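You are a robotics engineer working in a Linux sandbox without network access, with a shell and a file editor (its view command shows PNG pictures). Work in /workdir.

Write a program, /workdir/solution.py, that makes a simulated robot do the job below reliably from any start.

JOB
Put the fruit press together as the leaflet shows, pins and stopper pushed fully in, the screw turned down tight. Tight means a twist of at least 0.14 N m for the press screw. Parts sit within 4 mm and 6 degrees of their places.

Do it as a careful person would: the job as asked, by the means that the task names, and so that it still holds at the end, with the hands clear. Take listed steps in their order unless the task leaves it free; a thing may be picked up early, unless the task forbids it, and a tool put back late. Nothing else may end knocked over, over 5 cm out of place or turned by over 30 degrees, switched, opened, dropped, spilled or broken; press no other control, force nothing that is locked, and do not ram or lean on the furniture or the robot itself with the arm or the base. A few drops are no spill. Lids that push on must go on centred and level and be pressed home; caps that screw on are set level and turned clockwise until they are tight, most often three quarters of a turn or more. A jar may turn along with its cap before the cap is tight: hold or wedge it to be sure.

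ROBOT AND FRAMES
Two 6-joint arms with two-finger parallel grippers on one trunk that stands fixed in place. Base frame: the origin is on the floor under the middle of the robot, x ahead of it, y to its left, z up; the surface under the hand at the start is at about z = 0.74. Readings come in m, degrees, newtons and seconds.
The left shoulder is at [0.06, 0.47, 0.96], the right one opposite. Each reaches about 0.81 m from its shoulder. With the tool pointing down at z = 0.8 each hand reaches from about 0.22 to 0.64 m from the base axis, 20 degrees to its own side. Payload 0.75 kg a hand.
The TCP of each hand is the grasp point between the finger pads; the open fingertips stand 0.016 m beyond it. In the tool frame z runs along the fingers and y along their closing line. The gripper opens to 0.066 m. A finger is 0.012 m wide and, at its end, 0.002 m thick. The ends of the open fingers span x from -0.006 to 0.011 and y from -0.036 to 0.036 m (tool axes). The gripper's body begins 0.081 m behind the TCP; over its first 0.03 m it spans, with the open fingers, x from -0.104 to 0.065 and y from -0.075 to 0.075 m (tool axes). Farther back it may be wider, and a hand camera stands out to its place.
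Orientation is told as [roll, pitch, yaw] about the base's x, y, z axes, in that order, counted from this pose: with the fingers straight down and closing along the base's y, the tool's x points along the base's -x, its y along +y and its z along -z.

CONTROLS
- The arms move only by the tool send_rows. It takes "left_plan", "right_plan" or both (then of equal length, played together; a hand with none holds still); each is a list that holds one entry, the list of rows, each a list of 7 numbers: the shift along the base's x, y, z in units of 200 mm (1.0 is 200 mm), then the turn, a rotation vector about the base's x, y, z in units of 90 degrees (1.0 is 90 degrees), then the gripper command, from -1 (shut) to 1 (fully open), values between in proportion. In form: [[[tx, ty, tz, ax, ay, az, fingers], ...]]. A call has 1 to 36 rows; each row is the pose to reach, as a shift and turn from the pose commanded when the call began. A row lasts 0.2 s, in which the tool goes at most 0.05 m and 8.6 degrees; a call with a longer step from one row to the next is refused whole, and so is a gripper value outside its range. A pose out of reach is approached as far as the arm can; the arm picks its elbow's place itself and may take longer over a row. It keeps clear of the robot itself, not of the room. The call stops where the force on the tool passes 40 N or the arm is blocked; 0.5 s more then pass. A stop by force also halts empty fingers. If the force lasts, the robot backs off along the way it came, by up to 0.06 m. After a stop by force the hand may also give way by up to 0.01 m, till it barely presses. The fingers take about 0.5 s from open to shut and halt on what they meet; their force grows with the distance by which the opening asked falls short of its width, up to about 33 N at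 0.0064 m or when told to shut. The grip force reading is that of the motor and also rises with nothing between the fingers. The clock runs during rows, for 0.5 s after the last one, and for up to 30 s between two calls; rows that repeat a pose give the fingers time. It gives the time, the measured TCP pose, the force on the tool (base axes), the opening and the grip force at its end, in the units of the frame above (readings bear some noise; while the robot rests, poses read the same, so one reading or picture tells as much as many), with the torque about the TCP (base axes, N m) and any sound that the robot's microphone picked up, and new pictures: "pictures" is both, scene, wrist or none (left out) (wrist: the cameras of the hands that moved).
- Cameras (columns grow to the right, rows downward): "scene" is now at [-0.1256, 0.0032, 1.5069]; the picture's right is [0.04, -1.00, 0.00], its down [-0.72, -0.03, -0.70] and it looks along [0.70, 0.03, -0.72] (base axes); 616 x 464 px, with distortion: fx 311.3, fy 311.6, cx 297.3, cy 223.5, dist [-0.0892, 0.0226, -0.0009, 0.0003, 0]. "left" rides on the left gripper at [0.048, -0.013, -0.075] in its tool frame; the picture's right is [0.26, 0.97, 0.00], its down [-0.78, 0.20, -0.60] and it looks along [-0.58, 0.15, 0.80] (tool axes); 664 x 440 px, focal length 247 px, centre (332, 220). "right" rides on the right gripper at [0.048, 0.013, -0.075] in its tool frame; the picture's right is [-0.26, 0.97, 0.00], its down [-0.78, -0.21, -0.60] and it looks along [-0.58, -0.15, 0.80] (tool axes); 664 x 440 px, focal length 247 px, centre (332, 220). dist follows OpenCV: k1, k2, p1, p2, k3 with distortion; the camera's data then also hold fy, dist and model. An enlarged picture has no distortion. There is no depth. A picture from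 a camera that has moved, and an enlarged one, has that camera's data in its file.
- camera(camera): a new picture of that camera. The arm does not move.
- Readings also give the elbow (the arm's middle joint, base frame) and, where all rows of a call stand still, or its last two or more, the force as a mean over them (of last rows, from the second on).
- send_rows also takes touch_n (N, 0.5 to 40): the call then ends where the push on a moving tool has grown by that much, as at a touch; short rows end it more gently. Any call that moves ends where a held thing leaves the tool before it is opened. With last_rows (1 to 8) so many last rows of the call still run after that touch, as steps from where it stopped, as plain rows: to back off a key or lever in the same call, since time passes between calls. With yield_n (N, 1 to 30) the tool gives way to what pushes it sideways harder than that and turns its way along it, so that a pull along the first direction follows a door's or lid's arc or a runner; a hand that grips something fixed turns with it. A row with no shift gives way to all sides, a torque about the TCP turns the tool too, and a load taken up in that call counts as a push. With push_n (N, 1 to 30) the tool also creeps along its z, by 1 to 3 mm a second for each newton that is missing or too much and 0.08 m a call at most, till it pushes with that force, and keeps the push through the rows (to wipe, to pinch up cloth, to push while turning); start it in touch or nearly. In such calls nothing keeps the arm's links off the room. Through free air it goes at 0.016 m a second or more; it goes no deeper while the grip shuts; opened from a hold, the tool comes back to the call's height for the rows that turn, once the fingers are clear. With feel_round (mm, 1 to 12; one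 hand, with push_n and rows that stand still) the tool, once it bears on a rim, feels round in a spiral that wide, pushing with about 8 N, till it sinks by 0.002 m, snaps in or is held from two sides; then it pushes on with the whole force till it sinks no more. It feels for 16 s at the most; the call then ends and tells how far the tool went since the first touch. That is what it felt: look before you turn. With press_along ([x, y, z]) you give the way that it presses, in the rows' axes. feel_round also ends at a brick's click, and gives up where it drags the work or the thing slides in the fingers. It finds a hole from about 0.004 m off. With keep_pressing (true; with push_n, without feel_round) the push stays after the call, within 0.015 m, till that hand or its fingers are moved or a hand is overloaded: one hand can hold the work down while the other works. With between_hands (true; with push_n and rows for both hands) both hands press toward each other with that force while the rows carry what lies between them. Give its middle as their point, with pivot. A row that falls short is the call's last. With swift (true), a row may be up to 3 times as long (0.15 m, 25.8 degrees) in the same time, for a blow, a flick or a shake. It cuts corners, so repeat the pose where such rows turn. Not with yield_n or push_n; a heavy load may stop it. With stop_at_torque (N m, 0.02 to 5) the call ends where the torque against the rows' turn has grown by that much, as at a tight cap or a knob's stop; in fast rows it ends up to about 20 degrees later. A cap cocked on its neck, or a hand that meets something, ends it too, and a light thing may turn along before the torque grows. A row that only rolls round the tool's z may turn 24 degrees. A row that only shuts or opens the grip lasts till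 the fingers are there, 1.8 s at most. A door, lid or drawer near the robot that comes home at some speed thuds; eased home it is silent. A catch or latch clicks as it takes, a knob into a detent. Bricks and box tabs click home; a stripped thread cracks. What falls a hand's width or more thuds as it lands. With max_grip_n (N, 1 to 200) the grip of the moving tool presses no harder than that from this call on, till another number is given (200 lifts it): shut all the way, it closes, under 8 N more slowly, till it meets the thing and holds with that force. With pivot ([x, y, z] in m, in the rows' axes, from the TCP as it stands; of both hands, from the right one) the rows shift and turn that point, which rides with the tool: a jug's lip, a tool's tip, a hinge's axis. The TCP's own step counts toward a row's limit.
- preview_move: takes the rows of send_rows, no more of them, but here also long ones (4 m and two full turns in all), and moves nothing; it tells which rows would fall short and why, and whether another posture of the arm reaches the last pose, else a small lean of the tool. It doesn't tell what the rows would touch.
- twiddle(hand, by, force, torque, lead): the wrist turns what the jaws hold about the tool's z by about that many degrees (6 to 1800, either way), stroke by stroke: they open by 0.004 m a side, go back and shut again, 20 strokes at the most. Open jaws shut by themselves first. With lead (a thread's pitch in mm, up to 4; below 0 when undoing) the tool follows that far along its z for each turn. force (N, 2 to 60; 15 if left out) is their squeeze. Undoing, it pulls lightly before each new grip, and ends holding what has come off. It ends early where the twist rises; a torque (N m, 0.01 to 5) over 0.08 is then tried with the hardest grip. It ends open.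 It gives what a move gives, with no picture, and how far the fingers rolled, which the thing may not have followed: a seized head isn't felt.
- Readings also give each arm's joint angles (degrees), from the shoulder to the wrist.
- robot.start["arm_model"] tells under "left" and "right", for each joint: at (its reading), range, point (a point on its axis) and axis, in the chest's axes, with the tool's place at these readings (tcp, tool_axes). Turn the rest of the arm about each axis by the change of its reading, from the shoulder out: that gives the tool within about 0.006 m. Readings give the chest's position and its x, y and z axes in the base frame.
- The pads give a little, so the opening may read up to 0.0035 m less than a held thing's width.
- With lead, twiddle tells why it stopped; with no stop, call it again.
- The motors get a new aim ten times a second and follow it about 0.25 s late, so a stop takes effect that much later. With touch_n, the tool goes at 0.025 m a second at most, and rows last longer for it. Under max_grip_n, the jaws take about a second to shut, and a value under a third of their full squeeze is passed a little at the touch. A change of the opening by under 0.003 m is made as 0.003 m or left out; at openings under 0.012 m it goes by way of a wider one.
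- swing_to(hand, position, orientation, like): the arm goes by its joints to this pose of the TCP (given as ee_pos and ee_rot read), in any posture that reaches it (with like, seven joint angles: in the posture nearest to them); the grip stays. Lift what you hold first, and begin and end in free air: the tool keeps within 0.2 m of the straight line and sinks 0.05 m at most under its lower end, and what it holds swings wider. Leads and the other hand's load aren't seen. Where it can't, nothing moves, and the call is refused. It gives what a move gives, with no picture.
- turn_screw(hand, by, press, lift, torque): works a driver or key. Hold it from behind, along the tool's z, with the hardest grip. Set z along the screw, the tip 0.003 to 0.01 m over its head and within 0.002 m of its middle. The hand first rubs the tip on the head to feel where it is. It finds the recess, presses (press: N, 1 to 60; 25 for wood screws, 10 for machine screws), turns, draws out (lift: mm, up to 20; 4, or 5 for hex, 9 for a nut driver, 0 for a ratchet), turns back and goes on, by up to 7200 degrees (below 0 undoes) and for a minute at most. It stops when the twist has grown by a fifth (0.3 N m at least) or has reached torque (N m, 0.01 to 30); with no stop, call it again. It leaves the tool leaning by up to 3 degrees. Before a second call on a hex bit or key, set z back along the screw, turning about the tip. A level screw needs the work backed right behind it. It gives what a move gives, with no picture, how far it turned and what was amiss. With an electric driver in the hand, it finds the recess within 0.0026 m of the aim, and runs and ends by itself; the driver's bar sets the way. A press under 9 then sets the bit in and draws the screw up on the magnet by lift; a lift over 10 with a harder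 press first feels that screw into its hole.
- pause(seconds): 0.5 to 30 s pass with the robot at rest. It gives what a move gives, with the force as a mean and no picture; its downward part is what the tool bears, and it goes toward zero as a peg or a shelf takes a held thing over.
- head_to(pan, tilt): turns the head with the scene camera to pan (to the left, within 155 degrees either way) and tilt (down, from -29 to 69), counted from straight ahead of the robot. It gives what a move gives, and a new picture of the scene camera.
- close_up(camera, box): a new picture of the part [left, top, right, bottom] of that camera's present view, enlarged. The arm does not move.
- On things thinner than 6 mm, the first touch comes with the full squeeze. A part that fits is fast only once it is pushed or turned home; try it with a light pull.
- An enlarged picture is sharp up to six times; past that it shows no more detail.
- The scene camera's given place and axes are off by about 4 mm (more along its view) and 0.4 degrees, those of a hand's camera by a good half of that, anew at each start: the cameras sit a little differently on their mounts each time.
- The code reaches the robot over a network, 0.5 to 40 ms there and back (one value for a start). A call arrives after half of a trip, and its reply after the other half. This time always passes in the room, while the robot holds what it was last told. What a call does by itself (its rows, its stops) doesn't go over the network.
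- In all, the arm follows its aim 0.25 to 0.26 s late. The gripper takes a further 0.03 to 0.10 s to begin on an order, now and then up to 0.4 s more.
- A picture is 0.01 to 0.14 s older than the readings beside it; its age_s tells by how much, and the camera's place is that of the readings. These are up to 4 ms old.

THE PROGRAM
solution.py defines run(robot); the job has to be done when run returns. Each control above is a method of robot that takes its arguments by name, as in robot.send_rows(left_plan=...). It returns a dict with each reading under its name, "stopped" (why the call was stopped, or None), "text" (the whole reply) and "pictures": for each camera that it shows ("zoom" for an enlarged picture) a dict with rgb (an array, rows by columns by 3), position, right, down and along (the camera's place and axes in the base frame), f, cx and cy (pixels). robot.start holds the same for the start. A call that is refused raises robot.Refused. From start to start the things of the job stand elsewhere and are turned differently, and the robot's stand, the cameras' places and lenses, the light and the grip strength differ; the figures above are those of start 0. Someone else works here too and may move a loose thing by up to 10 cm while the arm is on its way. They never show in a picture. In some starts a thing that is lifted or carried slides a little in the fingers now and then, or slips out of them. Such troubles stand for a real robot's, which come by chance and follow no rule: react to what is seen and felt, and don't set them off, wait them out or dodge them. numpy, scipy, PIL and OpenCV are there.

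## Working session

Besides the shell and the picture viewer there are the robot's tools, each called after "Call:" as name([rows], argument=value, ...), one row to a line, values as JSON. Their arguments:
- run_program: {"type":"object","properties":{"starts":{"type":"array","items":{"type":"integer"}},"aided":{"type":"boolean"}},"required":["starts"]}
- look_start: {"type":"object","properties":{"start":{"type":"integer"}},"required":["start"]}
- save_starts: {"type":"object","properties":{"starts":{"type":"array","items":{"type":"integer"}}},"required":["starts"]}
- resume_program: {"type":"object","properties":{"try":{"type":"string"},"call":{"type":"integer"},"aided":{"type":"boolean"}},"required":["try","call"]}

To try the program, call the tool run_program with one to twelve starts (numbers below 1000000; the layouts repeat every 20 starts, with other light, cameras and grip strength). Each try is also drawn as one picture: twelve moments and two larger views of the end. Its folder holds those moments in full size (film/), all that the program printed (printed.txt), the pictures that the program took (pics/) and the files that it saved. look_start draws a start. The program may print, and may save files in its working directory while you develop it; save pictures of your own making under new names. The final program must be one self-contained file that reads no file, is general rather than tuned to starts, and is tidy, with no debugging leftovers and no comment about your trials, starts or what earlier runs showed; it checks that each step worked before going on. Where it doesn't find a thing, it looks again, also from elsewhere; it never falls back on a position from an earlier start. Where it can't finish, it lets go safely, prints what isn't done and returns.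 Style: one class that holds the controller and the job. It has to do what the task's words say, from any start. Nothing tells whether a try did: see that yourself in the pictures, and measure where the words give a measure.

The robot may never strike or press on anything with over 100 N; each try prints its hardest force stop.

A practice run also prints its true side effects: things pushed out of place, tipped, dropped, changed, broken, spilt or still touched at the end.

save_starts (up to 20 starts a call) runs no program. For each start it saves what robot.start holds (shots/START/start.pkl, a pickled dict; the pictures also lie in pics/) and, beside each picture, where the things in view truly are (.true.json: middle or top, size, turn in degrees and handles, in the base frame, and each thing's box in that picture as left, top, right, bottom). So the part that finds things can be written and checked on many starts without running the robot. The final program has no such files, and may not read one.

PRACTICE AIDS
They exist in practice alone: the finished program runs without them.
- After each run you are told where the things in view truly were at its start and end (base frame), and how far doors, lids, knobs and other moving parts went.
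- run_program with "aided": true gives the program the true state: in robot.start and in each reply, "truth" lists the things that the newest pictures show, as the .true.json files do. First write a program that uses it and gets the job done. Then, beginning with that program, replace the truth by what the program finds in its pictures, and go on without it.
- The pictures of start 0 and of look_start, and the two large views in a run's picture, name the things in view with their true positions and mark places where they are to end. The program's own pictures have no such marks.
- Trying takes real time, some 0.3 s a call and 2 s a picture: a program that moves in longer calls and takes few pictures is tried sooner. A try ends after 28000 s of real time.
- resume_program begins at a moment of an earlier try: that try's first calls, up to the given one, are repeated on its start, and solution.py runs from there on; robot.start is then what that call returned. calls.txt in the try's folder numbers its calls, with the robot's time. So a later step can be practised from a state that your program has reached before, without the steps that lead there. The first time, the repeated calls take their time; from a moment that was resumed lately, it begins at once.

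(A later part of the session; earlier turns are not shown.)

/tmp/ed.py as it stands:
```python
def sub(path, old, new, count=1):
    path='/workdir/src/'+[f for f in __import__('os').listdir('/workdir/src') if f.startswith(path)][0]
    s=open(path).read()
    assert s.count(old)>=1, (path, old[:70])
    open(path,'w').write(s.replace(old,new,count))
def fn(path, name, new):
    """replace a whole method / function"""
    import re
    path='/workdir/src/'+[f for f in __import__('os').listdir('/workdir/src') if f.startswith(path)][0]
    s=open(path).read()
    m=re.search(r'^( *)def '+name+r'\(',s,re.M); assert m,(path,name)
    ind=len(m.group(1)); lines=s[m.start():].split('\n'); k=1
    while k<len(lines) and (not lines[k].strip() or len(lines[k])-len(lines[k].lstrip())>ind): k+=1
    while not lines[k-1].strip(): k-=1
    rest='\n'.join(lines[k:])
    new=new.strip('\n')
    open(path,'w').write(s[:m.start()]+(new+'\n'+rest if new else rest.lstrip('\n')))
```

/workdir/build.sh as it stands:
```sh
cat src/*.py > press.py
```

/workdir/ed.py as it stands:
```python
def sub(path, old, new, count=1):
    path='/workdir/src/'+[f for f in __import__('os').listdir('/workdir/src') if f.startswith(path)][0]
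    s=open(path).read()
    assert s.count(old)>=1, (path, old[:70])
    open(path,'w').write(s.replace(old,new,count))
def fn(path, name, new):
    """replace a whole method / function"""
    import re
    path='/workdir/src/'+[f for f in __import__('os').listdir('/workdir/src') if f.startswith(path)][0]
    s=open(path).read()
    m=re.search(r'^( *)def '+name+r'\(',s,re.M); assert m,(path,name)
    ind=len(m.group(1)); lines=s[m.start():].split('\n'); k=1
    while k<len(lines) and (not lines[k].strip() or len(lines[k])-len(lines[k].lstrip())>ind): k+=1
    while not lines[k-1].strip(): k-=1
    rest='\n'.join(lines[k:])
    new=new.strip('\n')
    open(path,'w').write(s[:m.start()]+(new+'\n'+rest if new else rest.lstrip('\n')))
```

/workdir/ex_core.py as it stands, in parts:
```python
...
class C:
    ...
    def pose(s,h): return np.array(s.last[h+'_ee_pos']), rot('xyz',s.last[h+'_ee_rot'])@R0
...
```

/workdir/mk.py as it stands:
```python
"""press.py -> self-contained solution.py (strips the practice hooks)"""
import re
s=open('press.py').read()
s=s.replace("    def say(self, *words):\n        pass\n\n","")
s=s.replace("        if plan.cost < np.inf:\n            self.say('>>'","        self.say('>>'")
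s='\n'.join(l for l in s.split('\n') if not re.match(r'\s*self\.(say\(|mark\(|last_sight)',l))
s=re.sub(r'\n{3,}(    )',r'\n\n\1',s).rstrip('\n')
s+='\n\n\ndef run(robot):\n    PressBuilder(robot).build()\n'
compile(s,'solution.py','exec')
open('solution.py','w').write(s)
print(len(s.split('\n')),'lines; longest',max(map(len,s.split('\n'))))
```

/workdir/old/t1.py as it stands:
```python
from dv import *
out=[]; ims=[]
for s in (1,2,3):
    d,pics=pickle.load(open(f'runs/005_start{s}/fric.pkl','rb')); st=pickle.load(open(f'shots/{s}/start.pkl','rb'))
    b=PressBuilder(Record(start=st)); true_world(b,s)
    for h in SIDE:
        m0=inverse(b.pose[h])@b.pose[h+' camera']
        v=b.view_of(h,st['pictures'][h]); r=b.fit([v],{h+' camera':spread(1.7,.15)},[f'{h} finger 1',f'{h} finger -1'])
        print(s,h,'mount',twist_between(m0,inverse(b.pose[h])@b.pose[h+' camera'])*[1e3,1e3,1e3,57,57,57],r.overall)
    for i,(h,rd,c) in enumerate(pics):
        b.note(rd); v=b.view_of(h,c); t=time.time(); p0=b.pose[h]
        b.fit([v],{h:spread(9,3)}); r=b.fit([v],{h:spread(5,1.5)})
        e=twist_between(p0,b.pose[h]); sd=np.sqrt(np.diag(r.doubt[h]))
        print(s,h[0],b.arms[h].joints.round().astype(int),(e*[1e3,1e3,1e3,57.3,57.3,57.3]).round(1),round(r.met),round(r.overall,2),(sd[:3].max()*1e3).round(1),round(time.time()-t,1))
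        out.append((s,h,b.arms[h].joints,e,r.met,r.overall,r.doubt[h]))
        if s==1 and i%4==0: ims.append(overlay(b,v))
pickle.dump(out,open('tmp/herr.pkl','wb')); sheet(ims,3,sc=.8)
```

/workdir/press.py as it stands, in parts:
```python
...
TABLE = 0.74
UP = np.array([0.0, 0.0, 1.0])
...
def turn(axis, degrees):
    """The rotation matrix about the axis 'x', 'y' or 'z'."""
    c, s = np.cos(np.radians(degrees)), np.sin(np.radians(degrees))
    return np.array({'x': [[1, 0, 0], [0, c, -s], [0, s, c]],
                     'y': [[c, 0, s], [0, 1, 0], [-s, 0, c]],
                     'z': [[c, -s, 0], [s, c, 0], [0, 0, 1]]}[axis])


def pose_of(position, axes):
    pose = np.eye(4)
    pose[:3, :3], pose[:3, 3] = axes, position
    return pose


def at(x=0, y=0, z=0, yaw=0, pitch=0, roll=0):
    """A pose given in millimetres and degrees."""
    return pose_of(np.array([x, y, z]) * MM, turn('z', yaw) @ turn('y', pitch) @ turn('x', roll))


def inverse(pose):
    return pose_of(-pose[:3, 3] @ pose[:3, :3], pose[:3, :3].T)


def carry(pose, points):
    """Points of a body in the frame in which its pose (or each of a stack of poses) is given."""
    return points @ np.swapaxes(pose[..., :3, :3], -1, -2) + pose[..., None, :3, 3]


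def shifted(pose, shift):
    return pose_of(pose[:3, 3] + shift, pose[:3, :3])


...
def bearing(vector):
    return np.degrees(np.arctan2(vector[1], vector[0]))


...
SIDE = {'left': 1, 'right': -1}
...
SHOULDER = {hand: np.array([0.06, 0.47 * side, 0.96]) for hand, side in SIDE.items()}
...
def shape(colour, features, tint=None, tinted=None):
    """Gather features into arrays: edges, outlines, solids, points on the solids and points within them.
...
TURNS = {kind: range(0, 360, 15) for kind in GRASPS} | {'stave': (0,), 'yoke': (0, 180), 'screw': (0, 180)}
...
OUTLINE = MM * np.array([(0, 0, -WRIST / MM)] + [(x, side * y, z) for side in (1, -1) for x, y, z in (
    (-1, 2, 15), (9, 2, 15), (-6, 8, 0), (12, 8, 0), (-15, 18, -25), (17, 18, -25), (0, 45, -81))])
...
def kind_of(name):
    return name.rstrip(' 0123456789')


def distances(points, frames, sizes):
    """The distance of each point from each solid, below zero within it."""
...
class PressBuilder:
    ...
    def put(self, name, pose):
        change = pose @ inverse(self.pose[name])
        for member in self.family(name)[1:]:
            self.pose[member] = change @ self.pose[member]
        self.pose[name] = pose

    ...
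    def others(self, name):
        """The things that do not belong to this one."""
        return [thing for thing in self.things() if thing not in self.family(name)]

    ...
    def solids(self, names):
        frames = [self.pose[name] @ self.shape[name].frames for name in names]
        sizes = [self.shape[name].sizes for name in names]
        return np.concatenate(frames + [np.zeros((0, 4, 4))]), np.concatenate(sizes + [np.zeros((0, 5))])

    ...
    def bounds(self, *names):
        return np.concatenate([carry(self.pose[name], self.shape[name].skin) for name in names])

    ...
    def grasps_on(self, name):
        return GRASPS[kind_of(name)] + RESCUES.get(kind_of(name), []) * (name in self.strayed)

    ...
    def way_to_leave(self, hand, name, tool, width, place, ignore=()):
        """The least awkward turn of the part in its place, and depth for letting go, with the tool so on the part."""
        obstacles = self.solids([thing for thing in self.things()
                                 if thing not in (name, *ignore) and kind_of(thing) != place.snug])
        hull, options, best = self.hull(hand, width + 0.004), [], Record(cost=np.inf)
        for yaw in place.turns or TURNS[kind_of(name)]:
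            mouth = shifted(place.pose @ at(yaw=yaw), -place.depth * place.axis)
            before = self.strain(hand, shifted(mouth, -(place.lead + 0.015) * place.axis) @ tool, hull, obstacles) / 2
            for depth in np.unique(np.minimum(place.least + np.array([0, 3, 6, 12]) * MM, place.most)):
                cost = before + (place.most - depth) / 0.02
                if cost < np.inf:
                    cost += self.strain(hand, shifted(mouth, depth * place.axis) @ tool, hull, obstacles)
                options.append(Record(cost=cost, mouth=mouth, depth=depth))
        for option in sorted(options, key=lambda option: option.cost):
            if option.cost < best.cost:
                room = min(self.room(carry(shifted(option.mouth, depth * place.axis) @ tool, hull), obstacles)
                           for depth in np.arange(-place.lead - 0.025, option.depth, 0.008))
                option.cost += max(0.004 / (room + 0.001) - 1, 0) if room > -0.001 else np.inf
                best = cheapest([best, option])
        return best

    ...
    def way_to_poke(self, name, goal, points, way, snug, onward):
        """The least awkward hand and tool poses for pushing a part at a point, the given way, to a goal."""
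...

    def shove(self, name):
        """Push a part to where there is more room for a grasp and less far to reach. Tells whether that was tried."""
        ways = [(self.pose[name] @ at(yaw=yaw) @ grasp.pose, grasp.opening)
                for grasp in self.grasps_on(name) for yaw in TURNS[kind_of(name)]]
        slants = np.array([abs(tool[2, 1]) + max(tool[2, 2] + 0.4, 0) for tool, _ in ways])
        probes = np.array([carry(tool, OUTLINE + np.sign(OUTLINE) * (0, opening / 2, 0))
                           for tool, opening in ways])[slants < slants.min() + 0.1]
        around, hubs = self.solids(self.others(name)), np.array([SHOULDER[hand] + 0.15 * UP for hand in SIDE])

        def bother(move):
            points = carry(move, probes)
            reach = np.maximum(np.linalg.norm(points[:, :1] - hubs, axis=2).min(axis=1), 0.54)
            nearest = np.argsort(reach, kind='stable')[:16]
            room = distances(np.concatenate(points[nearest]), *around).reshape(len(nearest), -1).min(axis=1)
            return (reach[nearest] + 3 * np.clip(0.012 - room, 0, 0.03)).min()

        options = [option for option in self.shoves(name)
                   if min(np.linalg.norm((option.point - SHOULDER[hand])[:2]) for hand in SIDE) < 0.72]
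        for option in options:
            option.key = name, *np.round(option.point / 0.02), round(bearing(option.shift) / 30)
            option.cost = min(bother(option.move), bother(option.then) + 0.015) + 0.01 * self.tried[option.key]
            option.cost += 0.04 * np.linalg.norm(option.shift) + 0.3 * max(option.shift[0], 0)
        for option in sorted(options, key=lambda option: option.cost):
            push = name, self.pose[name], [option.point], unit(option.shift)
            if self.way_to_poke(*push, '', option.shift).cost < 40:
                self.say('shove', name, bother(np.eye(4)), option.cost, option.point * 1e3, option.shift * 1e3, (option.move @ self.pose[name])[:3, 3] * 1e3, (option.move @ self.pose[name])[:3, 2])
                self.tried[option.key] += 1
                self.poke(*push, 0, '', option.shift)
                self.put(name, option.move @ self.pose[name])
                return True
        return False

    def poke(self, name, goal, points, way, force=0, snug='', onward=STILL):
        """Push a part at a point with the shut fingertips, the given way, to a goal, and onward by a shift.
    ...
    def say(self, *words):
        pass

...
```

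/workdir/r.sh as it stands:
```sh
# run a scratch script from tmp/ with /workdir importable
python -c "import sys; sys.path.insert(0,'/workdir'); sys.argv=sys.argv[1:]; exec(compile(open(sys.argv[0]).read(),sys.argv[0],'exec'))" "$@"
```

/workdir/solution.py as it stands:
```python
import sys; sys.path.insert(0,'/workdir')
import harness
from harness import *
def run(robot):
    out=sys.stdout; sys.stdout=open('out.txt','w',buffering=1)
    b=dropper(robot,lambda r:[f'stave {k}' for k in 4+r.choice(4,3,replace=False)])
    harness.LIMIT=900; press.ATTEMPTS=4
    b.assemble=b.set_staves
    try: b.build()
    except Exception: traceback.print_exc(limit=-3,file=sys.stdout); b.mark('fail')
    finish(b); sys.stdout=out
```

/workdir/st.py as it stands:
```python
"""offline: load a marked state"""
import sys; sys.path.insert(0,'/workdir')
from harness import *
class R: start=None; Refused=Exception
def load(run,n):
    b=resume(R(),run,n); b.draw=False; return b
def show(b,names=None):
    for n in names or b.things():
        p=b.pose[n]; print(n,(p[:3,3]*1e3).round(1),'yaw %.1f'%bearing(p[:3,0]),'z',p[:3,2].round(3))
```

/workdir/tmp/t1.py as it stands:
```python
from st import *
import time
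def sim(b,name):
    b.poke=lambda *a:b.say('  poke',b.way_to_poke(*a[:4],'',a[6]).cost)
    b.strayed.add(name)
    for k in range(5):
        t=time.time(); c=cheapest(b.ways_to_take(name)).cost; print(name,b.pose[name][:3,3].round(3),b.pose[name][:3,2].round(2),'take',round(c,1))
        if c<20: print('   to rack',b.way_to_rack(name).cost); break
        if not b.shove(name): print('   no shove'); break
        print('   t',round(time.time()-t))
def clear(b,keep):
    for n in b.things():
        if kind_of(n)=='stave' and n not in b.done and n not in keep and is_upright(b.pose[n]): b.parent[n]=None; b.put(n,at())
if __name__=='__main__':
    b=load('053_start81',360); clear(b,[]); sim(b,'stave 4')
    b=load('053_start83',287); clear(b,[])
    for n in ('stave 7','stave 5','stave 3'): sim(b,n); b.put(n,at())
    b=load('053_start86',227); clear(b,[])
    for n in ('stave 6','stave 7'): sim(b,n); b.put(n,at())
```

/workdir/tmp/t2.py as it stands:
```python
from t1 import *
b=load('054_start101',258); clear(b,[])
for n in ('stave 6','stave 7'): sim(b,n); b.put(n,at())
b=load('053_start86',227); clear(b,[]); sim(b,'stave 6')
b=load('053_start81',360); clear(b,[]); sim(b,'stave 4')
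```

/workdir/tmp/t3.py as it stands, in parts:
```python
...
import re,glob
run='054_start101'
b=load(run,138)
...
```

```bash
cd /workdir; sleep 140; cat tmp/t2.out | cut -c1-190; ps aux | grep t2.py | head -3
```

```text
stave 6 [0.75 0.29 0.75] [-0.21  0.98  0.01] take inf
258 shove stave 6 0.706 0.687 [716.75 405.35 746.  ] [ -4.92 -15.22   0.  ] [749.74 281.23 746.62] [-0.26  0.97  0.01]
258   poke 5.629
   t 10
stave 6 [0.75 0.28 0.75] [-0.26  0.97  0.01] take inf
258 shove stave 6 0.686 0.718 [709.77 354.88 746.  ] [11.29 11.34  0.  ] [749.48 287.38 746.62] [-0.11  0.99  0.01]
258   poke 6.193
   t 16
stave 6 [0.75 0.29 0.75] [-0.11  0.99  0.01] take inf
   no shove
stave 7 [0.69 0.19 0.75] [ 0.7   0.71 -0.01] take inf
   no shove
stave 6 [0.71 0.28 0.75] [-0.04  1.    0.  ] take inf
227 shove stave 6 0.697 0.663 [698.94 283.59 746.  ] [ 29.64 132.73   0.  ] [736.45 418.38 746.29] [-0.25  0.97  0.  ]
227   poke 33.475
   t 17
stave 6 [0.74 0.42 0.75] [-0.25  0.97  0.  ] take inf
227 shove stave 6 0.652 0.56 [722.32 414.69 746.  ] [-34.72 131.49   0.  ] [701.7  542.38 746.29] [0.26 0.97 0.  ]
227   poke 13.065
   t 16
stave 6 [0.7  0.54 0.75] [0.26 0.97 0.  ] take inf
227 shove stave 6 0.637 0.556 [715.97 538.55 746.  ] [-0.02 16.    0.  ] [701.69 558.38 746.29] [0.26 0.97 0.  ]
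227   poke 5.42
   t 27
stave 6 [0.7  0.56 0.75] [0.26 0.97 0.  ] take inf
227 shove stave 6 0.636 0.556 [715.95 554.55 746.  ] [-0.02 16.    0.  ] [701.67 574.38 746.29] [0.26 0.97 0.  ]
227   poke 5.909
   t 23
stave 6 [0.7  0.57 0.75] [0.26 0.97 0.  ] take inf
227 shove stave 6 0.636 0.556 [715.93 570.55 746.  ] [-0.02 16.    0.  ] [701.65 590.38 746.29] [0.26 0.97 0.  ]
227   poke 6.771
   t 25
stave 4 [0.71 0.45 0.74] [ 0.54 -0.84  0.02] take inf
360 shove stave 4 0.646 0.631 [701.87 442.86 746.74] [  1.26 -31.98   0.  ] [714.78 419.67 745.  ] [ 0.6  -0.8   0.02]
360   poke 3.513
   t 10
stave 4 [0.71 0.42 0.74] [ 0.6  -0.8   0.02] take inf
360 shove stave 4 0.629 0.605 [741.65 408.43 746.74] [-18.99 -44.08   0.  ] [693.54 365.1  745.  ] [ 0.85 -0.53  0.02]
360   poke 22.176
   t 6
stave 4 [0.69 0.36 0.74] [ 0.85 -0.53  0.02] take 16.6
   to rack inf
agent    14251  0.0  0.0   4320  2640 ?        S    21:34   0:00 grep t2.py
```

```bash
cd /workdir; cat > tmp/x.py <<'EOF'
from ed import *
fn('f','shoves','''
    def touches(self, points):
        """Where and which way a finger can move a lying part: at its side or, with a poor hold, on its top."""
        levers = (points - points.mean(axis=0)) * (1, 1, 0)
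        lie = bearing(np.linalg.svd(levers, full_matrices=False)[2][0])
        for side, share, slant in product(range(0, 360, 90), (-0.75, -0.35, 0, 0.35, 0.75), (-30, 0, 30)):
            inward, aside, _ = (levers @ turn('z', lie + side)).T
            way = turn('z', lie + side + slant)[:, 0]
            edge = points[np.argsort(inward + 2 * abs(aside - share * aside.max()))[:4], :2].mean(axis=0)
            yield Record(point=np.r_[edge, TABLE + max(0.4 * np.ptp(points[:, 2]), 0.006)], way=way, press=way,
                         force=0, swings=(slant - 45, slant + 45))
            if side % 180 and points[:, 2].max() < TABLE + 0.05:
                strip = points[np.argsort(abs(aside - share * aside.max()))[:len(points) // 8]]
                for onward in (way, np.cross(way, UP)):
                    yield Record(point=np.r_[strip[:, :2].mean(axis=0), strip[:, 2].max()], way=onward, press=-UP,
                                 force=5, swings=(-90, 90))

    def shoves(self, name):
        """Each touch and shift of a finger, how the part would move, and how it could move on toward the robot."""
        points, around = self.bounds(name), self.solids(self.others(name))
        middle, least = points.mean(axis=0), np.minimum(distances(points, *around).min(axis=0), 0) - 0.001
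        inertia = points[:, :2].var(axis=0).sum()

        def is_clear(move):
            return (distances(carry(move, points[::3]), *around) > least).all()

        for touch in self.touches(points):
            move, step = np.eye(4), 0.008
            for count in range(1, 32):
                hitch = pose_of(touch.point + (count - 1) * step * touch.way, np.eye(3))
                lever = (hitch[:3, 3] - carry(move, middle[None])[0]) * (1, 1, 0)
                offset = np.cross(lever, touch.way)[2]
                swing = np.degrees(step * (offset - np.clip(offset, -0.004, 0.004)) / (inertia + lever @ lever))
                moves = (shifted(hitch, step * touch.way) @ at(yaw=swing + more) @ inverse(hitch) @ move
                         for more in (0, 3, -3, 6, -6))
                move = next(filter(is_clear, moves), None)
                if (move is None or not touch.swings[0] < bearing(move[:3, 0]) < touch.swings[1]
                        or min(np.linalg.norm((hitch[:3, 3] - SHOULDER[hand])[:2]) for hand in SIDE) > 0.72):
                    break
                if count in (3, 6, 9, 13, 17, 21, 26, 31):
                    nearer = takewhile(is_clear, (at(-length) @ move for length in range(20, 130, 20)))
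                    yield Record(**vars(touch), shift=count * step * touch.way, move=move, then=[move, *nearer][-1])
''')
fn('f','shove','''
    def shove(self, name):
        """Push a part to where there is more room for a grasp and less far to reach. Tells whether that was tried."""
        ways = [(self.pose[name] @ at(yaw=yaw) @ grasp.pose, grasp.opening)
                for grasp in self.grasps_on(name) for yaw in TURNS[kind_of(name)]]
        slants = np.array([abs(tool[2, 1]) + max(tool[2, 2] + 0.4, 0) for tool, _ in ways])
        probes = np.array([carry(tool, OUTLINE + np.sign(OUTLINE) * (0, opening / 2, 0))
                           for tool, opening in ways])[slants < slants.min() + 0.1]
        around, hubs = self.solids(self.others(name)), np.array([SHOULDER[hand] + 0.15 * UP for hand in SIDE])

        def bother(move):
            points = carry(move, probes)
            reach = np.maximum(np.linalg.norm(points[:, :1] - hubs, axis=2).min(axis=1), 0.54)
            nearest = np.argsort(reach, kind='stable')[:16]
            room = distances(np.concatenate(points[nearest]), *around).reshape(len(nearest), -1).min(axis=1)
            return (reach[nearest] + 3 * np.clip(0.012 - room, 0, 0.03)).min()

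        options = list(self.shoves(name))
        for option in options:
            option.key = name, option.force, round(bearing(option.way) / 45)
            option.cost = min(bother(option.move), bother(option.then) + 0.03) + 0.015 * self.tried[option.key]
            option.cost += 0.01 * option.force + 0.04 * np.linalg.norm(option.shift) + 0.3 * max(option.shift[0], 0)
        for option in sorted(options, key=lambda option: option.cost)[:100]:
            push = name, self.pose[name], [option.point], option.press
            if self.way_to_poke(*push, '', option.shift).cost < 40:
                self.say('shove', name, option.force, bother(np.eye(4)), option.cost, option.point * 1e3, option.shift * 1e3, (option.move @ self.pose[name])[:3, 3] * 1e3, (option.move @ self.pose[name])[:3, 2])
                self.tried[option.key] += 1
                self.poke(*push, option.force, '', option.shift)
                self.put(name, option.move @ self.pose[name])
                return True
        return False
''')
EOF
sh r.sh tmp/x.py; sh build.sh; cat > tmp/t2.py <<'EOF'
from t1 import *
b=load('054_start101',258); clear(b,[])
for n in ('stave 6','stave 7'): sim(b,n); b.put(n,at())
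EOF
cat > tmp/t4.py <<'EOF'
from t1 import *
b=load('053_start86',227); clear(b,[]); sim(b,'stave 6')
b=load('053_start81',360); clear(b,[]); sim(b,'stave 4')
EOF
export PYTHONUNBUFFERED=1; (PYTHONPATH=$PYTHONPATH:/workdir/tmp timeout 150 sh r.sh tmp/t2.py > tmp/t2.out 2>&1 &) ; PYTHONPATH=$PYTHONPATH:/workdir/tmp timeout 150 sh r.sh tmp/t4.py 2>&1 | cut -c1-190; cat tmp/t2.out | cut -c1-190; python mk.py; python tmp/unused.py
```

```text
stave 6 [0.71 0.28 0.75] [-0.04  1.    0.  ] take inf
227 shove stave 6 5 0.697 0.628 [702.33 398.81 754.39] [ -8.76 207.82   0.  ] [698.31 491.73 746.29] [-0.04  1.    0.  ]
227   poke 1.5
   t 14
stave 6 [0.7  0.49 0.75] [-0.04  1.    0.  ] take inf
227 shove stave 6 0 0.647 0.571 [713.07 492.33 746.  ] [-1.01 23.98  0.  ] [697.35 514.99 746.29] [-0.09  1.    0.  ]
227   poke 4.339
   t 27
stave 6 [0.7  0.52 0.75] [-0.09  1.    0.  ] take inf
227 shove stave 6 0 0.647 0.571 [712.06 516.3  746.  ] [-13.83  19.62   0.  ] [683.46 535.58 746.29] [-0.02  1.    0.  ]
227   poke 5.581
   t 26
stave 6 [0.68 0.54 0.75] [-0.02  1.    0.  ] take inf
227 shove stave 6 0 0.635 0.543 [697.38 573.54 746.  ] [-71.98  -1.76   0.  ] [590.64 551.13 746.29] [0.61 0.79 0.  ]
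227   poke 12.568
   t 13
stave 6 [0.59 0.55 0.75] [0.61 0.79 0.  ] take 3.2
   to rack 6.9501900301451
stave 4 [0.71 0.45 0.74] [ 0.54 -0.84  0.02] take inf
360 shove stave 4 0 0.646 0.631 [701.87 442.86 746.74] [  2.83 -71.94   0.  ] [716.52 379.46 745.  ] [ 0.58 -0.81  0.02]
360   poke 3.513
   t 7
stave 4 [0.72 0.38 0.74] [ 0.58 -0.81  0.02] take inf
360 shove stave 4 0 0.628 0.64 [704.7  370.91 746.74] [  2.32 -23.89   0.  ] [718.21 356.38 745.  ] [ 0.64 -0.77  0.02]
360   poke 3.816
   t 6
stave 4 [0.72 0.36 0.74] [ 0.64 -0.77  0.02] take inf
360 shove stave 4 5 0.624 0.645 [730.95 341.26 753.31] [-16.78 -44.97   0.  ] [695.74 303.44 745.  ] [ 0.93 -0.37  0.02]
360   poke 1.652
   t 6
stave 4 [0.7  0.3  0.74] [ 0.93 -0.37  0.02] take 17.1
   to rack inf
stave 6 [0.75 0.29 0.75] [-0.21  0.98  0.01] take inf
258 shove stave 6 0 0.706 0.714 [716.75 405.35 746.  ] [  5.02 -23.47   0.  ] [725.38 266.63 746.62] [0.04 1.   0.01]
258   poke 6.06
   t 9
stave 6 [0.72 0.27 0.75] [0.04 1.   0.01] take inf
258 shove stave 6 5 0.712 0.748 [730.   381.55 748.67] [-23.98   0.96   0.  ] [731.41 270.33 746.62] [-0.22  0.98  0.01]
258   poke 2.0
   t 19
stave 6 [0.73 0.27 0.75] [-0.22  0.98  0.01] take inf
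258 shove stave 6 5 0.697 0.728 [721.94 312.25 753.2 ] [ 7.11 22.92 -0.  ] [741.54 294.05 746.62] [-0.29  0.96  0.01]
258   poke 2.0
   t 12
stave 6 [0.74 0.29 0.75] [-0.29  0.96  0.01] take inf
258 shove stave 6 0 0.675 0.709 [708.07 404.1  746.  ] [ 17.53 -16.39   0.  ] [731.92 272.86 746.62] [-0.05  1.    0.01]
258   poke 6.041
   t 8
stave 6 [0.73 0.27 0.75] [-0.05  1.    0.01] take inf
258 shove stave 6 5 0.703 0.733 [725.61 387.7  748.67] [-20.09 -13.12   0.  ] [738.5  264.39 746.62] [-0.29  0.96  0.01]
258   poke 2.0
   t 14
stave 7 [0.69 0.19 0.75] [ 0.7   0.71 -0.01] take inf
258 shove stave 7 5 0.7 0.726 [726.42 232.28 756.89] [ -5.92 -23.26   0.  ] [681.85 166.63 748.45] [ 0.7   0.72 -0.01]
258   poke 2.995
   t 7
stave 7 [0.68 0.17 0.75] [ 0.7   0.72 -0.01] take inf
258 shove stave 7 5 0.675 0.652 [696.5  177.36 757.13] [-69.84  17.51   0.  ] [608.63 196.92 748.45] [ 1.    0.05 -0.01]
258   poke 3.16
   t 3
stave 7 [0.61 0.2  0.75] [ 1.    0.05 -0.01] take inf
258 shove stave 7 0 0.599 0.614 [607.85 211.34 746.57] [23.96  1.34  0.  ] [631.88 198.25 748.45] [ 1.    0.   -0.01]
258   poke 18.54
   t 7
stave 7 [0.63 0.2  0.75] [ 1.    0.   -0.01] take inf
258 shove stave 7 5 0.606 0.6 [689.2  200.38 756.89] [-247.99   -1.78    0.  ] [383.89 196.47 748.45] [ 1.    0.   -0.01]
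258   poke 25.905
   t 8
stave 7 [0.38 0.2  0.75] [ 1.    0.   -0.01] take 2.9
   to rack 2.9221062270415787
2350 lines; longest 120
never used run
never used __init__
```

```bash
cd /workdir; cat > tmp/x.py <<'EOF'
from ed import *
fn('f','touches','''
    def touches(self, points):
        """Where and which way a finger can move a lying part: at its side or, with a poor hold, on its top."""
        levers, shares = (points - points.mean(axis=0)) * (1, 1, 0), (-0.75, -0.35, 0, 0.35, 0.75)
        lie = bearing(np.linalg.svd(levers, full_matrices=False)[2][0])
        for side, share, slant in product(range(0, 360, 90), shares, (-30, -15, 0, 15, 30)):
            inward, aside, _ = (levers @ turn('z', lie + side)).T
            edge = points[np.argsort(inward + 2 * abs(aside - share * aside.max()))[:4], :2].mean(axis=0)
            way = turn('z', lie + side + slant)[:, 0]
            yield Record(point=np.r_[edge, TABLE + max(0.4 * np.ptp(points[:, 2]), 0.006)], way=way, press=way,
                         force=0, swings=(slant - 45, slant + 45))
        along = levers @ turn('z', lie)[:, 0]
        for share, heading in product(shares, range(0, 360, 30)):
            strip = points[np.argsort(abs(along - share * along.max()))[:len(points) // 8]]
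            top, way = np.r_[strip[:, :2].mean(axis=0), strip[:, 2].max()], turn('z', heading)[:, 0]
            if top[2] < TABLE + 0.05 and (top - points.mean(axis=0)) @ way > -0.012:
                yield Record(point=top, way=way, press=-UP, force=5, swings=(-90, 90))
''')
EOF
sh r.sh tmp/x.py; sh build.sh; cat > tmp/t2.py <<'EOF'
from t1 import *
b=load('054_start101',258); clear(b,[]); sim(b,'stave 6')
EOF
export PYTHONUNBUFFERED=1; PYTHONPATH=$PYTHONPATH:/workdir/tmp timeout 100 sh r.sh tmp/t2.py 2>&1 | cut -c1-190; python mk.py; python tmp/unused.py; rm -rf old/src_055; cp -r src old/src_055; head -30 solution.py; tail -8 solution.py
```

```text
stave 6 [0.75 0.29 0.75] [-0.21  0.98  0.01] take inf
258 shove stave 6 0 0.706 0.714 [716.75 405.35 746.  ] [  5.02 -23.47   0.  ] [725.38 266.63 746.62] [0.04 1.   0.01]
258   poke 6.06
   t 12
stave 6 [0.72 0.27 0.75] [0.04 1.   0.01] take inf
   no shove
2351 lines; longest 120
never used run
never used __init__
"""Put the fruit press together with two soft arms.

Every thing is known by its shape. Its place, and the true place of each hand, is found by fitting
the edges of these shapes to the pictures. Poses are 4 x 4 matrices in the base frame, in metres.
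"""
from collections import Counter
from contextlib import suppress
from itertools import chain, product, takewhile
from types import SimpleNamespace as Record

import cv2
import numpy as np
from scipy.optimize import linear_sum_assignment
from scipy.spatial.transform import Rotation

MM = 0.001
TABLE = 0.74
UP = np.array([0.0, 0.0, 1.0])
STILL = np.zeros(3)
CELL = 0.003
BANDS = [np.array([0.52, y, TABLE]) for y in (-0.34, 0.03, 0.4)]


# ---------------------------------------------------------------- poses

def turn(axis, degrees):
    """The rotation matrix about the axis 'x', 'y' or 'z'."""
    c, s = np.cos(np.radians(degrees)), np.sin(np.radians(degrees))
    return np.array({'x': [[1, 0, 0], [0, c, -s], [0, s, c]],
                     'y': [[c, 0, s], [0, 1, 0], [-s, 0, c]],
        self.take_stock()

    def undone(self):
        return [name for name in PARTS if name not in self.done] + ['tightening the screw'] * (not self.tight)


def run(robot):
    PressBuilder(robot).build()
```

```bash
cd /workdir; cat > tmp/t2.py <<'EOF'
from t1 import *
b=load('054_start101',258); clear(b,[]); name='stave 6'
for o in b.shoves(name):
    if o.force and o.shift[1]>0.05: print((o.point*1e3).round(),(o.shift*1e3).round(), round(b.way_to_poke(name,b.pose[name],[o.point],o.press,'',o.shift).cost,1))
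print([ (t.point.round(3),t.way.round(2)) for t in b.touches(b.bounds(name)) if t.force and t.way[1]>.9])
print(b.pose['leaflet'][:3,3], b.shape['leaflet'].sizes)
EOF
PYTHONPATH=$PYTHONPATH:/workdir/tmp timeout 100 sh r.sh tmp/t2.py 2>&1 | cut -c1-600
```

```text
[737. 351. 753.] [ 0. 72.  0.] 2.2
[737. 351. 753.] [-36.  62.   0.] 2.2
[735. 374. 754.] [ 0. 72.  0.] 2.0
[729. 400. 749.] [ 0. 72.  0.] 2.0
[(array([0.74, 0.35, 0.75]), array([0., 1., 0.])), (array([0.73, 0.37, 0.75]), array([0., 1., 0.])), (array([0.73, 0.4 , 0.75]), array([0., 1., 0.]))]
[0.63 0.35 0.74] [[ 0.05  0.28  0.15 -1.    0.  ]]
```

```bash
cd /workdir; grep -n "def others" -A4 src/*.py | cut -c1-160; cat > tmp/x.py <<'EOF'
from ed import *
sub('f',"""        points, around = self.bounds(name), self.solids(self.others(name))
        middle, least""","""        points, around = self.bounds(name), self.solids([thing for thing in self.others(name) if thing != 'leaflet'])
        middle, least""")
EOF
sh r.sh tmp/x.py; sh build.sh; cat > tmp/t2.py <<'EOF'
from t1 import *
b=load('054_start101',258); clear(b,[]); sim(b,'stave 6')
EOF
export PYTHONUNBUFFERED=1; PYTHONPATH=$PYTHONPATH:/workdir/tmp timeout 100 sh r.sh tmp/t2.py 2>&1 | cut -c1-190; python mk.py; python tmp/unused.py
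```

```text
src/b_vision.py:51:    def others(self, name):
src/b_vision.py-52-        """The things that do not belong to this one."""
src/b_vision.py-53-        return [thing for thing in self.things() if thing not in self.family(name)]
src/b_vision.py-54-
src/b_vision.py-55-    def visible(self, name):
stave 6 [0.75 0.29 0.75] [-0.21  0.98  0.01] take inf
258 shove stave 6 0 0.706 0.67 [710.42 403.99 746.  ] [ -2.45 -47.94   0.  ] [793.1  277.33 746.62] [-0.64  0.77  0.01]
258   poke 3.803
   t 9
stave 6 [0.79 0.28 0.75] [-0.64  0.77  0.01] take inf
258 shove stave 6 5 0.668 0.653 [743.32 340.77 753.53] [-20.78 -12.     0.  ] [787.8  281.4  746.62] [-0.83  0.56  0.01]
258   poke 2.343
   t 8
stave 6 [0.79 0.28 0.75] [-0.83  0.56  0.01] take inf
258 shove stave 6 0 0.602 0.593 [709.11 358.2  746.  ] [-13.47 -19.86   0.  ] [798.5  299.48 746.62] [-0.98  0.18  0.01]
258   poke 6.534
   t 7
stave 6 [0.8  0.3  0.75] [-0.98  0.18  0.01] take inf
258 shove stave 6 5 0.592 0.63 [742.14 309.97 753.31] [  0. 104.   0.] [799.04 406.98 746.62] [-0.99  0.12  0.01]
258   poke 3.243
   t 29
stave 6 [0.8  0.41 0.75] [-0.99  0.12  0.01] take 53.1
258 shove stave 6 0 0.576 0.571 [714.23 436.92 746.  ] [  9.38 -22.09   0.  ] [810.59 391.93 746.62] [-1.    0.04  0.01]
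258   poke 5.059
   t 7
2351 lines; longest 120
never used run
never used __init__
```

```bash
cd /workdir; cat > tmp/x.py <<'EOF'
from ed import *
sub('f',"self.solids([thing for thing in self.others(name) if thing != 'leaflet'])","self.solids(self.others(name))")
sub('f',"np.minimum(distances(points, *around).min(axis=0), 0) - 0.001\n        inertia","np.minimum(distances(points, *around).min(axis=0), 0) - 0.002\n        inertia")
sub('f',"key=lambda option: option.cost)[:100]:","key=lambda option: option.cost):")
sub('f',"for more in (0, 3, -3, 6, -6))","for more in (0, 1.5, -1.5, 3, -3, 6, -6))")
EOF
sh r.sh tmp/x.py; sh build.sh; export PYTHONUNBUFFERED=1; PYTHONPATH=$PYTHONPATH:/workdir/tmp timeout 100 sh r.sh tmp/t2.py 2>&1 | cut -c1-190; python mk.py; python tmp/unused.py
```

```text
stave 6 [0.75 0.29 0.75] [-0.21  0.98  0.01] take inf
258 shove stave 6 0 0.706 0.677 [710.42 403.99 746.  ] [ -7.39 -22.84   0.  ] [750.69 275.45 746.62] [-0.29  0.96  0.01]
258   poke 3.992
   t 8
stave 6 [0.75 0.28 0.75] [-0.29  0.96  0.01] take inf
258 shove stave 6 0 0.676 0.684 [709.22 383.05 746.  ] [ -5.41 -23.38   0.  ] [754.49 256.09 746.62] [-0.37  0.93  0.01]
258   poke 4.192
   t 9
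stave 6 [0.75 0.26 0.75] [-0.37  0.93  0.01] take inf
258 shove stave 6 0 0.668 0.692 [719.09 365.83 746.  ] [ -6.7  -47.53   0.  ] [759.61 213.1  746.62] [-0.47  0.88  0.01]
258   poke 12.336
   t 9
stave 6 [0.76 0.21 0.75] [-0.47  0.88  0.01] take inf
258 shove stave 6 5 0.66 0.709 [732.47 263.59 753.31] [ 0. 24.  0.] [759.61 237.1  746.62] [-0.47  0.88  0.01]
258   poke 3.272
   t 13
stave 6 [0.76 0.24 0.75] [-0.47  0.88  0.01] take inf
258 shove stave 6 0 0.658 0.679 [705.13 338.4  746.  ] [ 11.37 -21.14   0.  ] [762.86 212.   746.62] [-0.4   0.92  0.01]
258   poke 10.876
   t 8
2351 lines; longest 120
never used run
never used __init__
```

```bash
cd /workdir; cat > tmp/t5.py <<'EOF'
from t1 import *
b=load('054_start101',258); clear(b,[]); name='stave 6'
pts=b.bounds(name); names=b.others(name)
for dy in (0,40,80,100,120,160,200):
    print(dy,[(n,round(distances(pts+(0,dy/1e3,0),*b.solids([n])).min()*1e3,1)) for n in names if distances(pts+(0,dy/1e3,0),*b.solids([n])).min()<0.01])
show(b,['stave 5','stave 7','stave 0'])
EOF
PYTHONPATH=$PYTHONPATH:/workdir/tmp timeout 100 sh r.sh tmp/t5.py 2>&1 | cut -c1-600
```

```text
0 [('stave 7', np.float64(9.9)), ('leaflet', np.float64(-1.5))]
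40 [('leaflet', np.float64(-1.7))]
80 [('stave 5', np.float64(-2.6)), ('leaflet', np.float64(-1.8))]
100 [('stave 5', np.float64(-5.4)), ('leaflet', np.float64(-1.8))]
120 [('stave 5', np.float64(-5.4)), ('leaflet', np.float64(-1.9))]
160 [('stave 5', np.float64(-4.9)), ('leaflet', np.float64(-2.0))]
200 [('stave 5', np.float64(-3.6)), ('leaflet', np.float64(-2.1))]
stave 5 [680.1 476.3 746.7] yaw -40.2 z [0.65 0.76 0.  ]
stave 7 [687.6 190.  748.4] yaw -48.0 z [ 0.7   0.71 -0.01]
stave 0 [0. 0. 0.] yaw 0.0 z [0. 0. 1.]
```

```bash
cd /workdir; rm -rf old/src_055; cp -r src old/src_055; python -c "import solution"; grep -c "self.say\|self.mark" solution.py
```

```text
0
```

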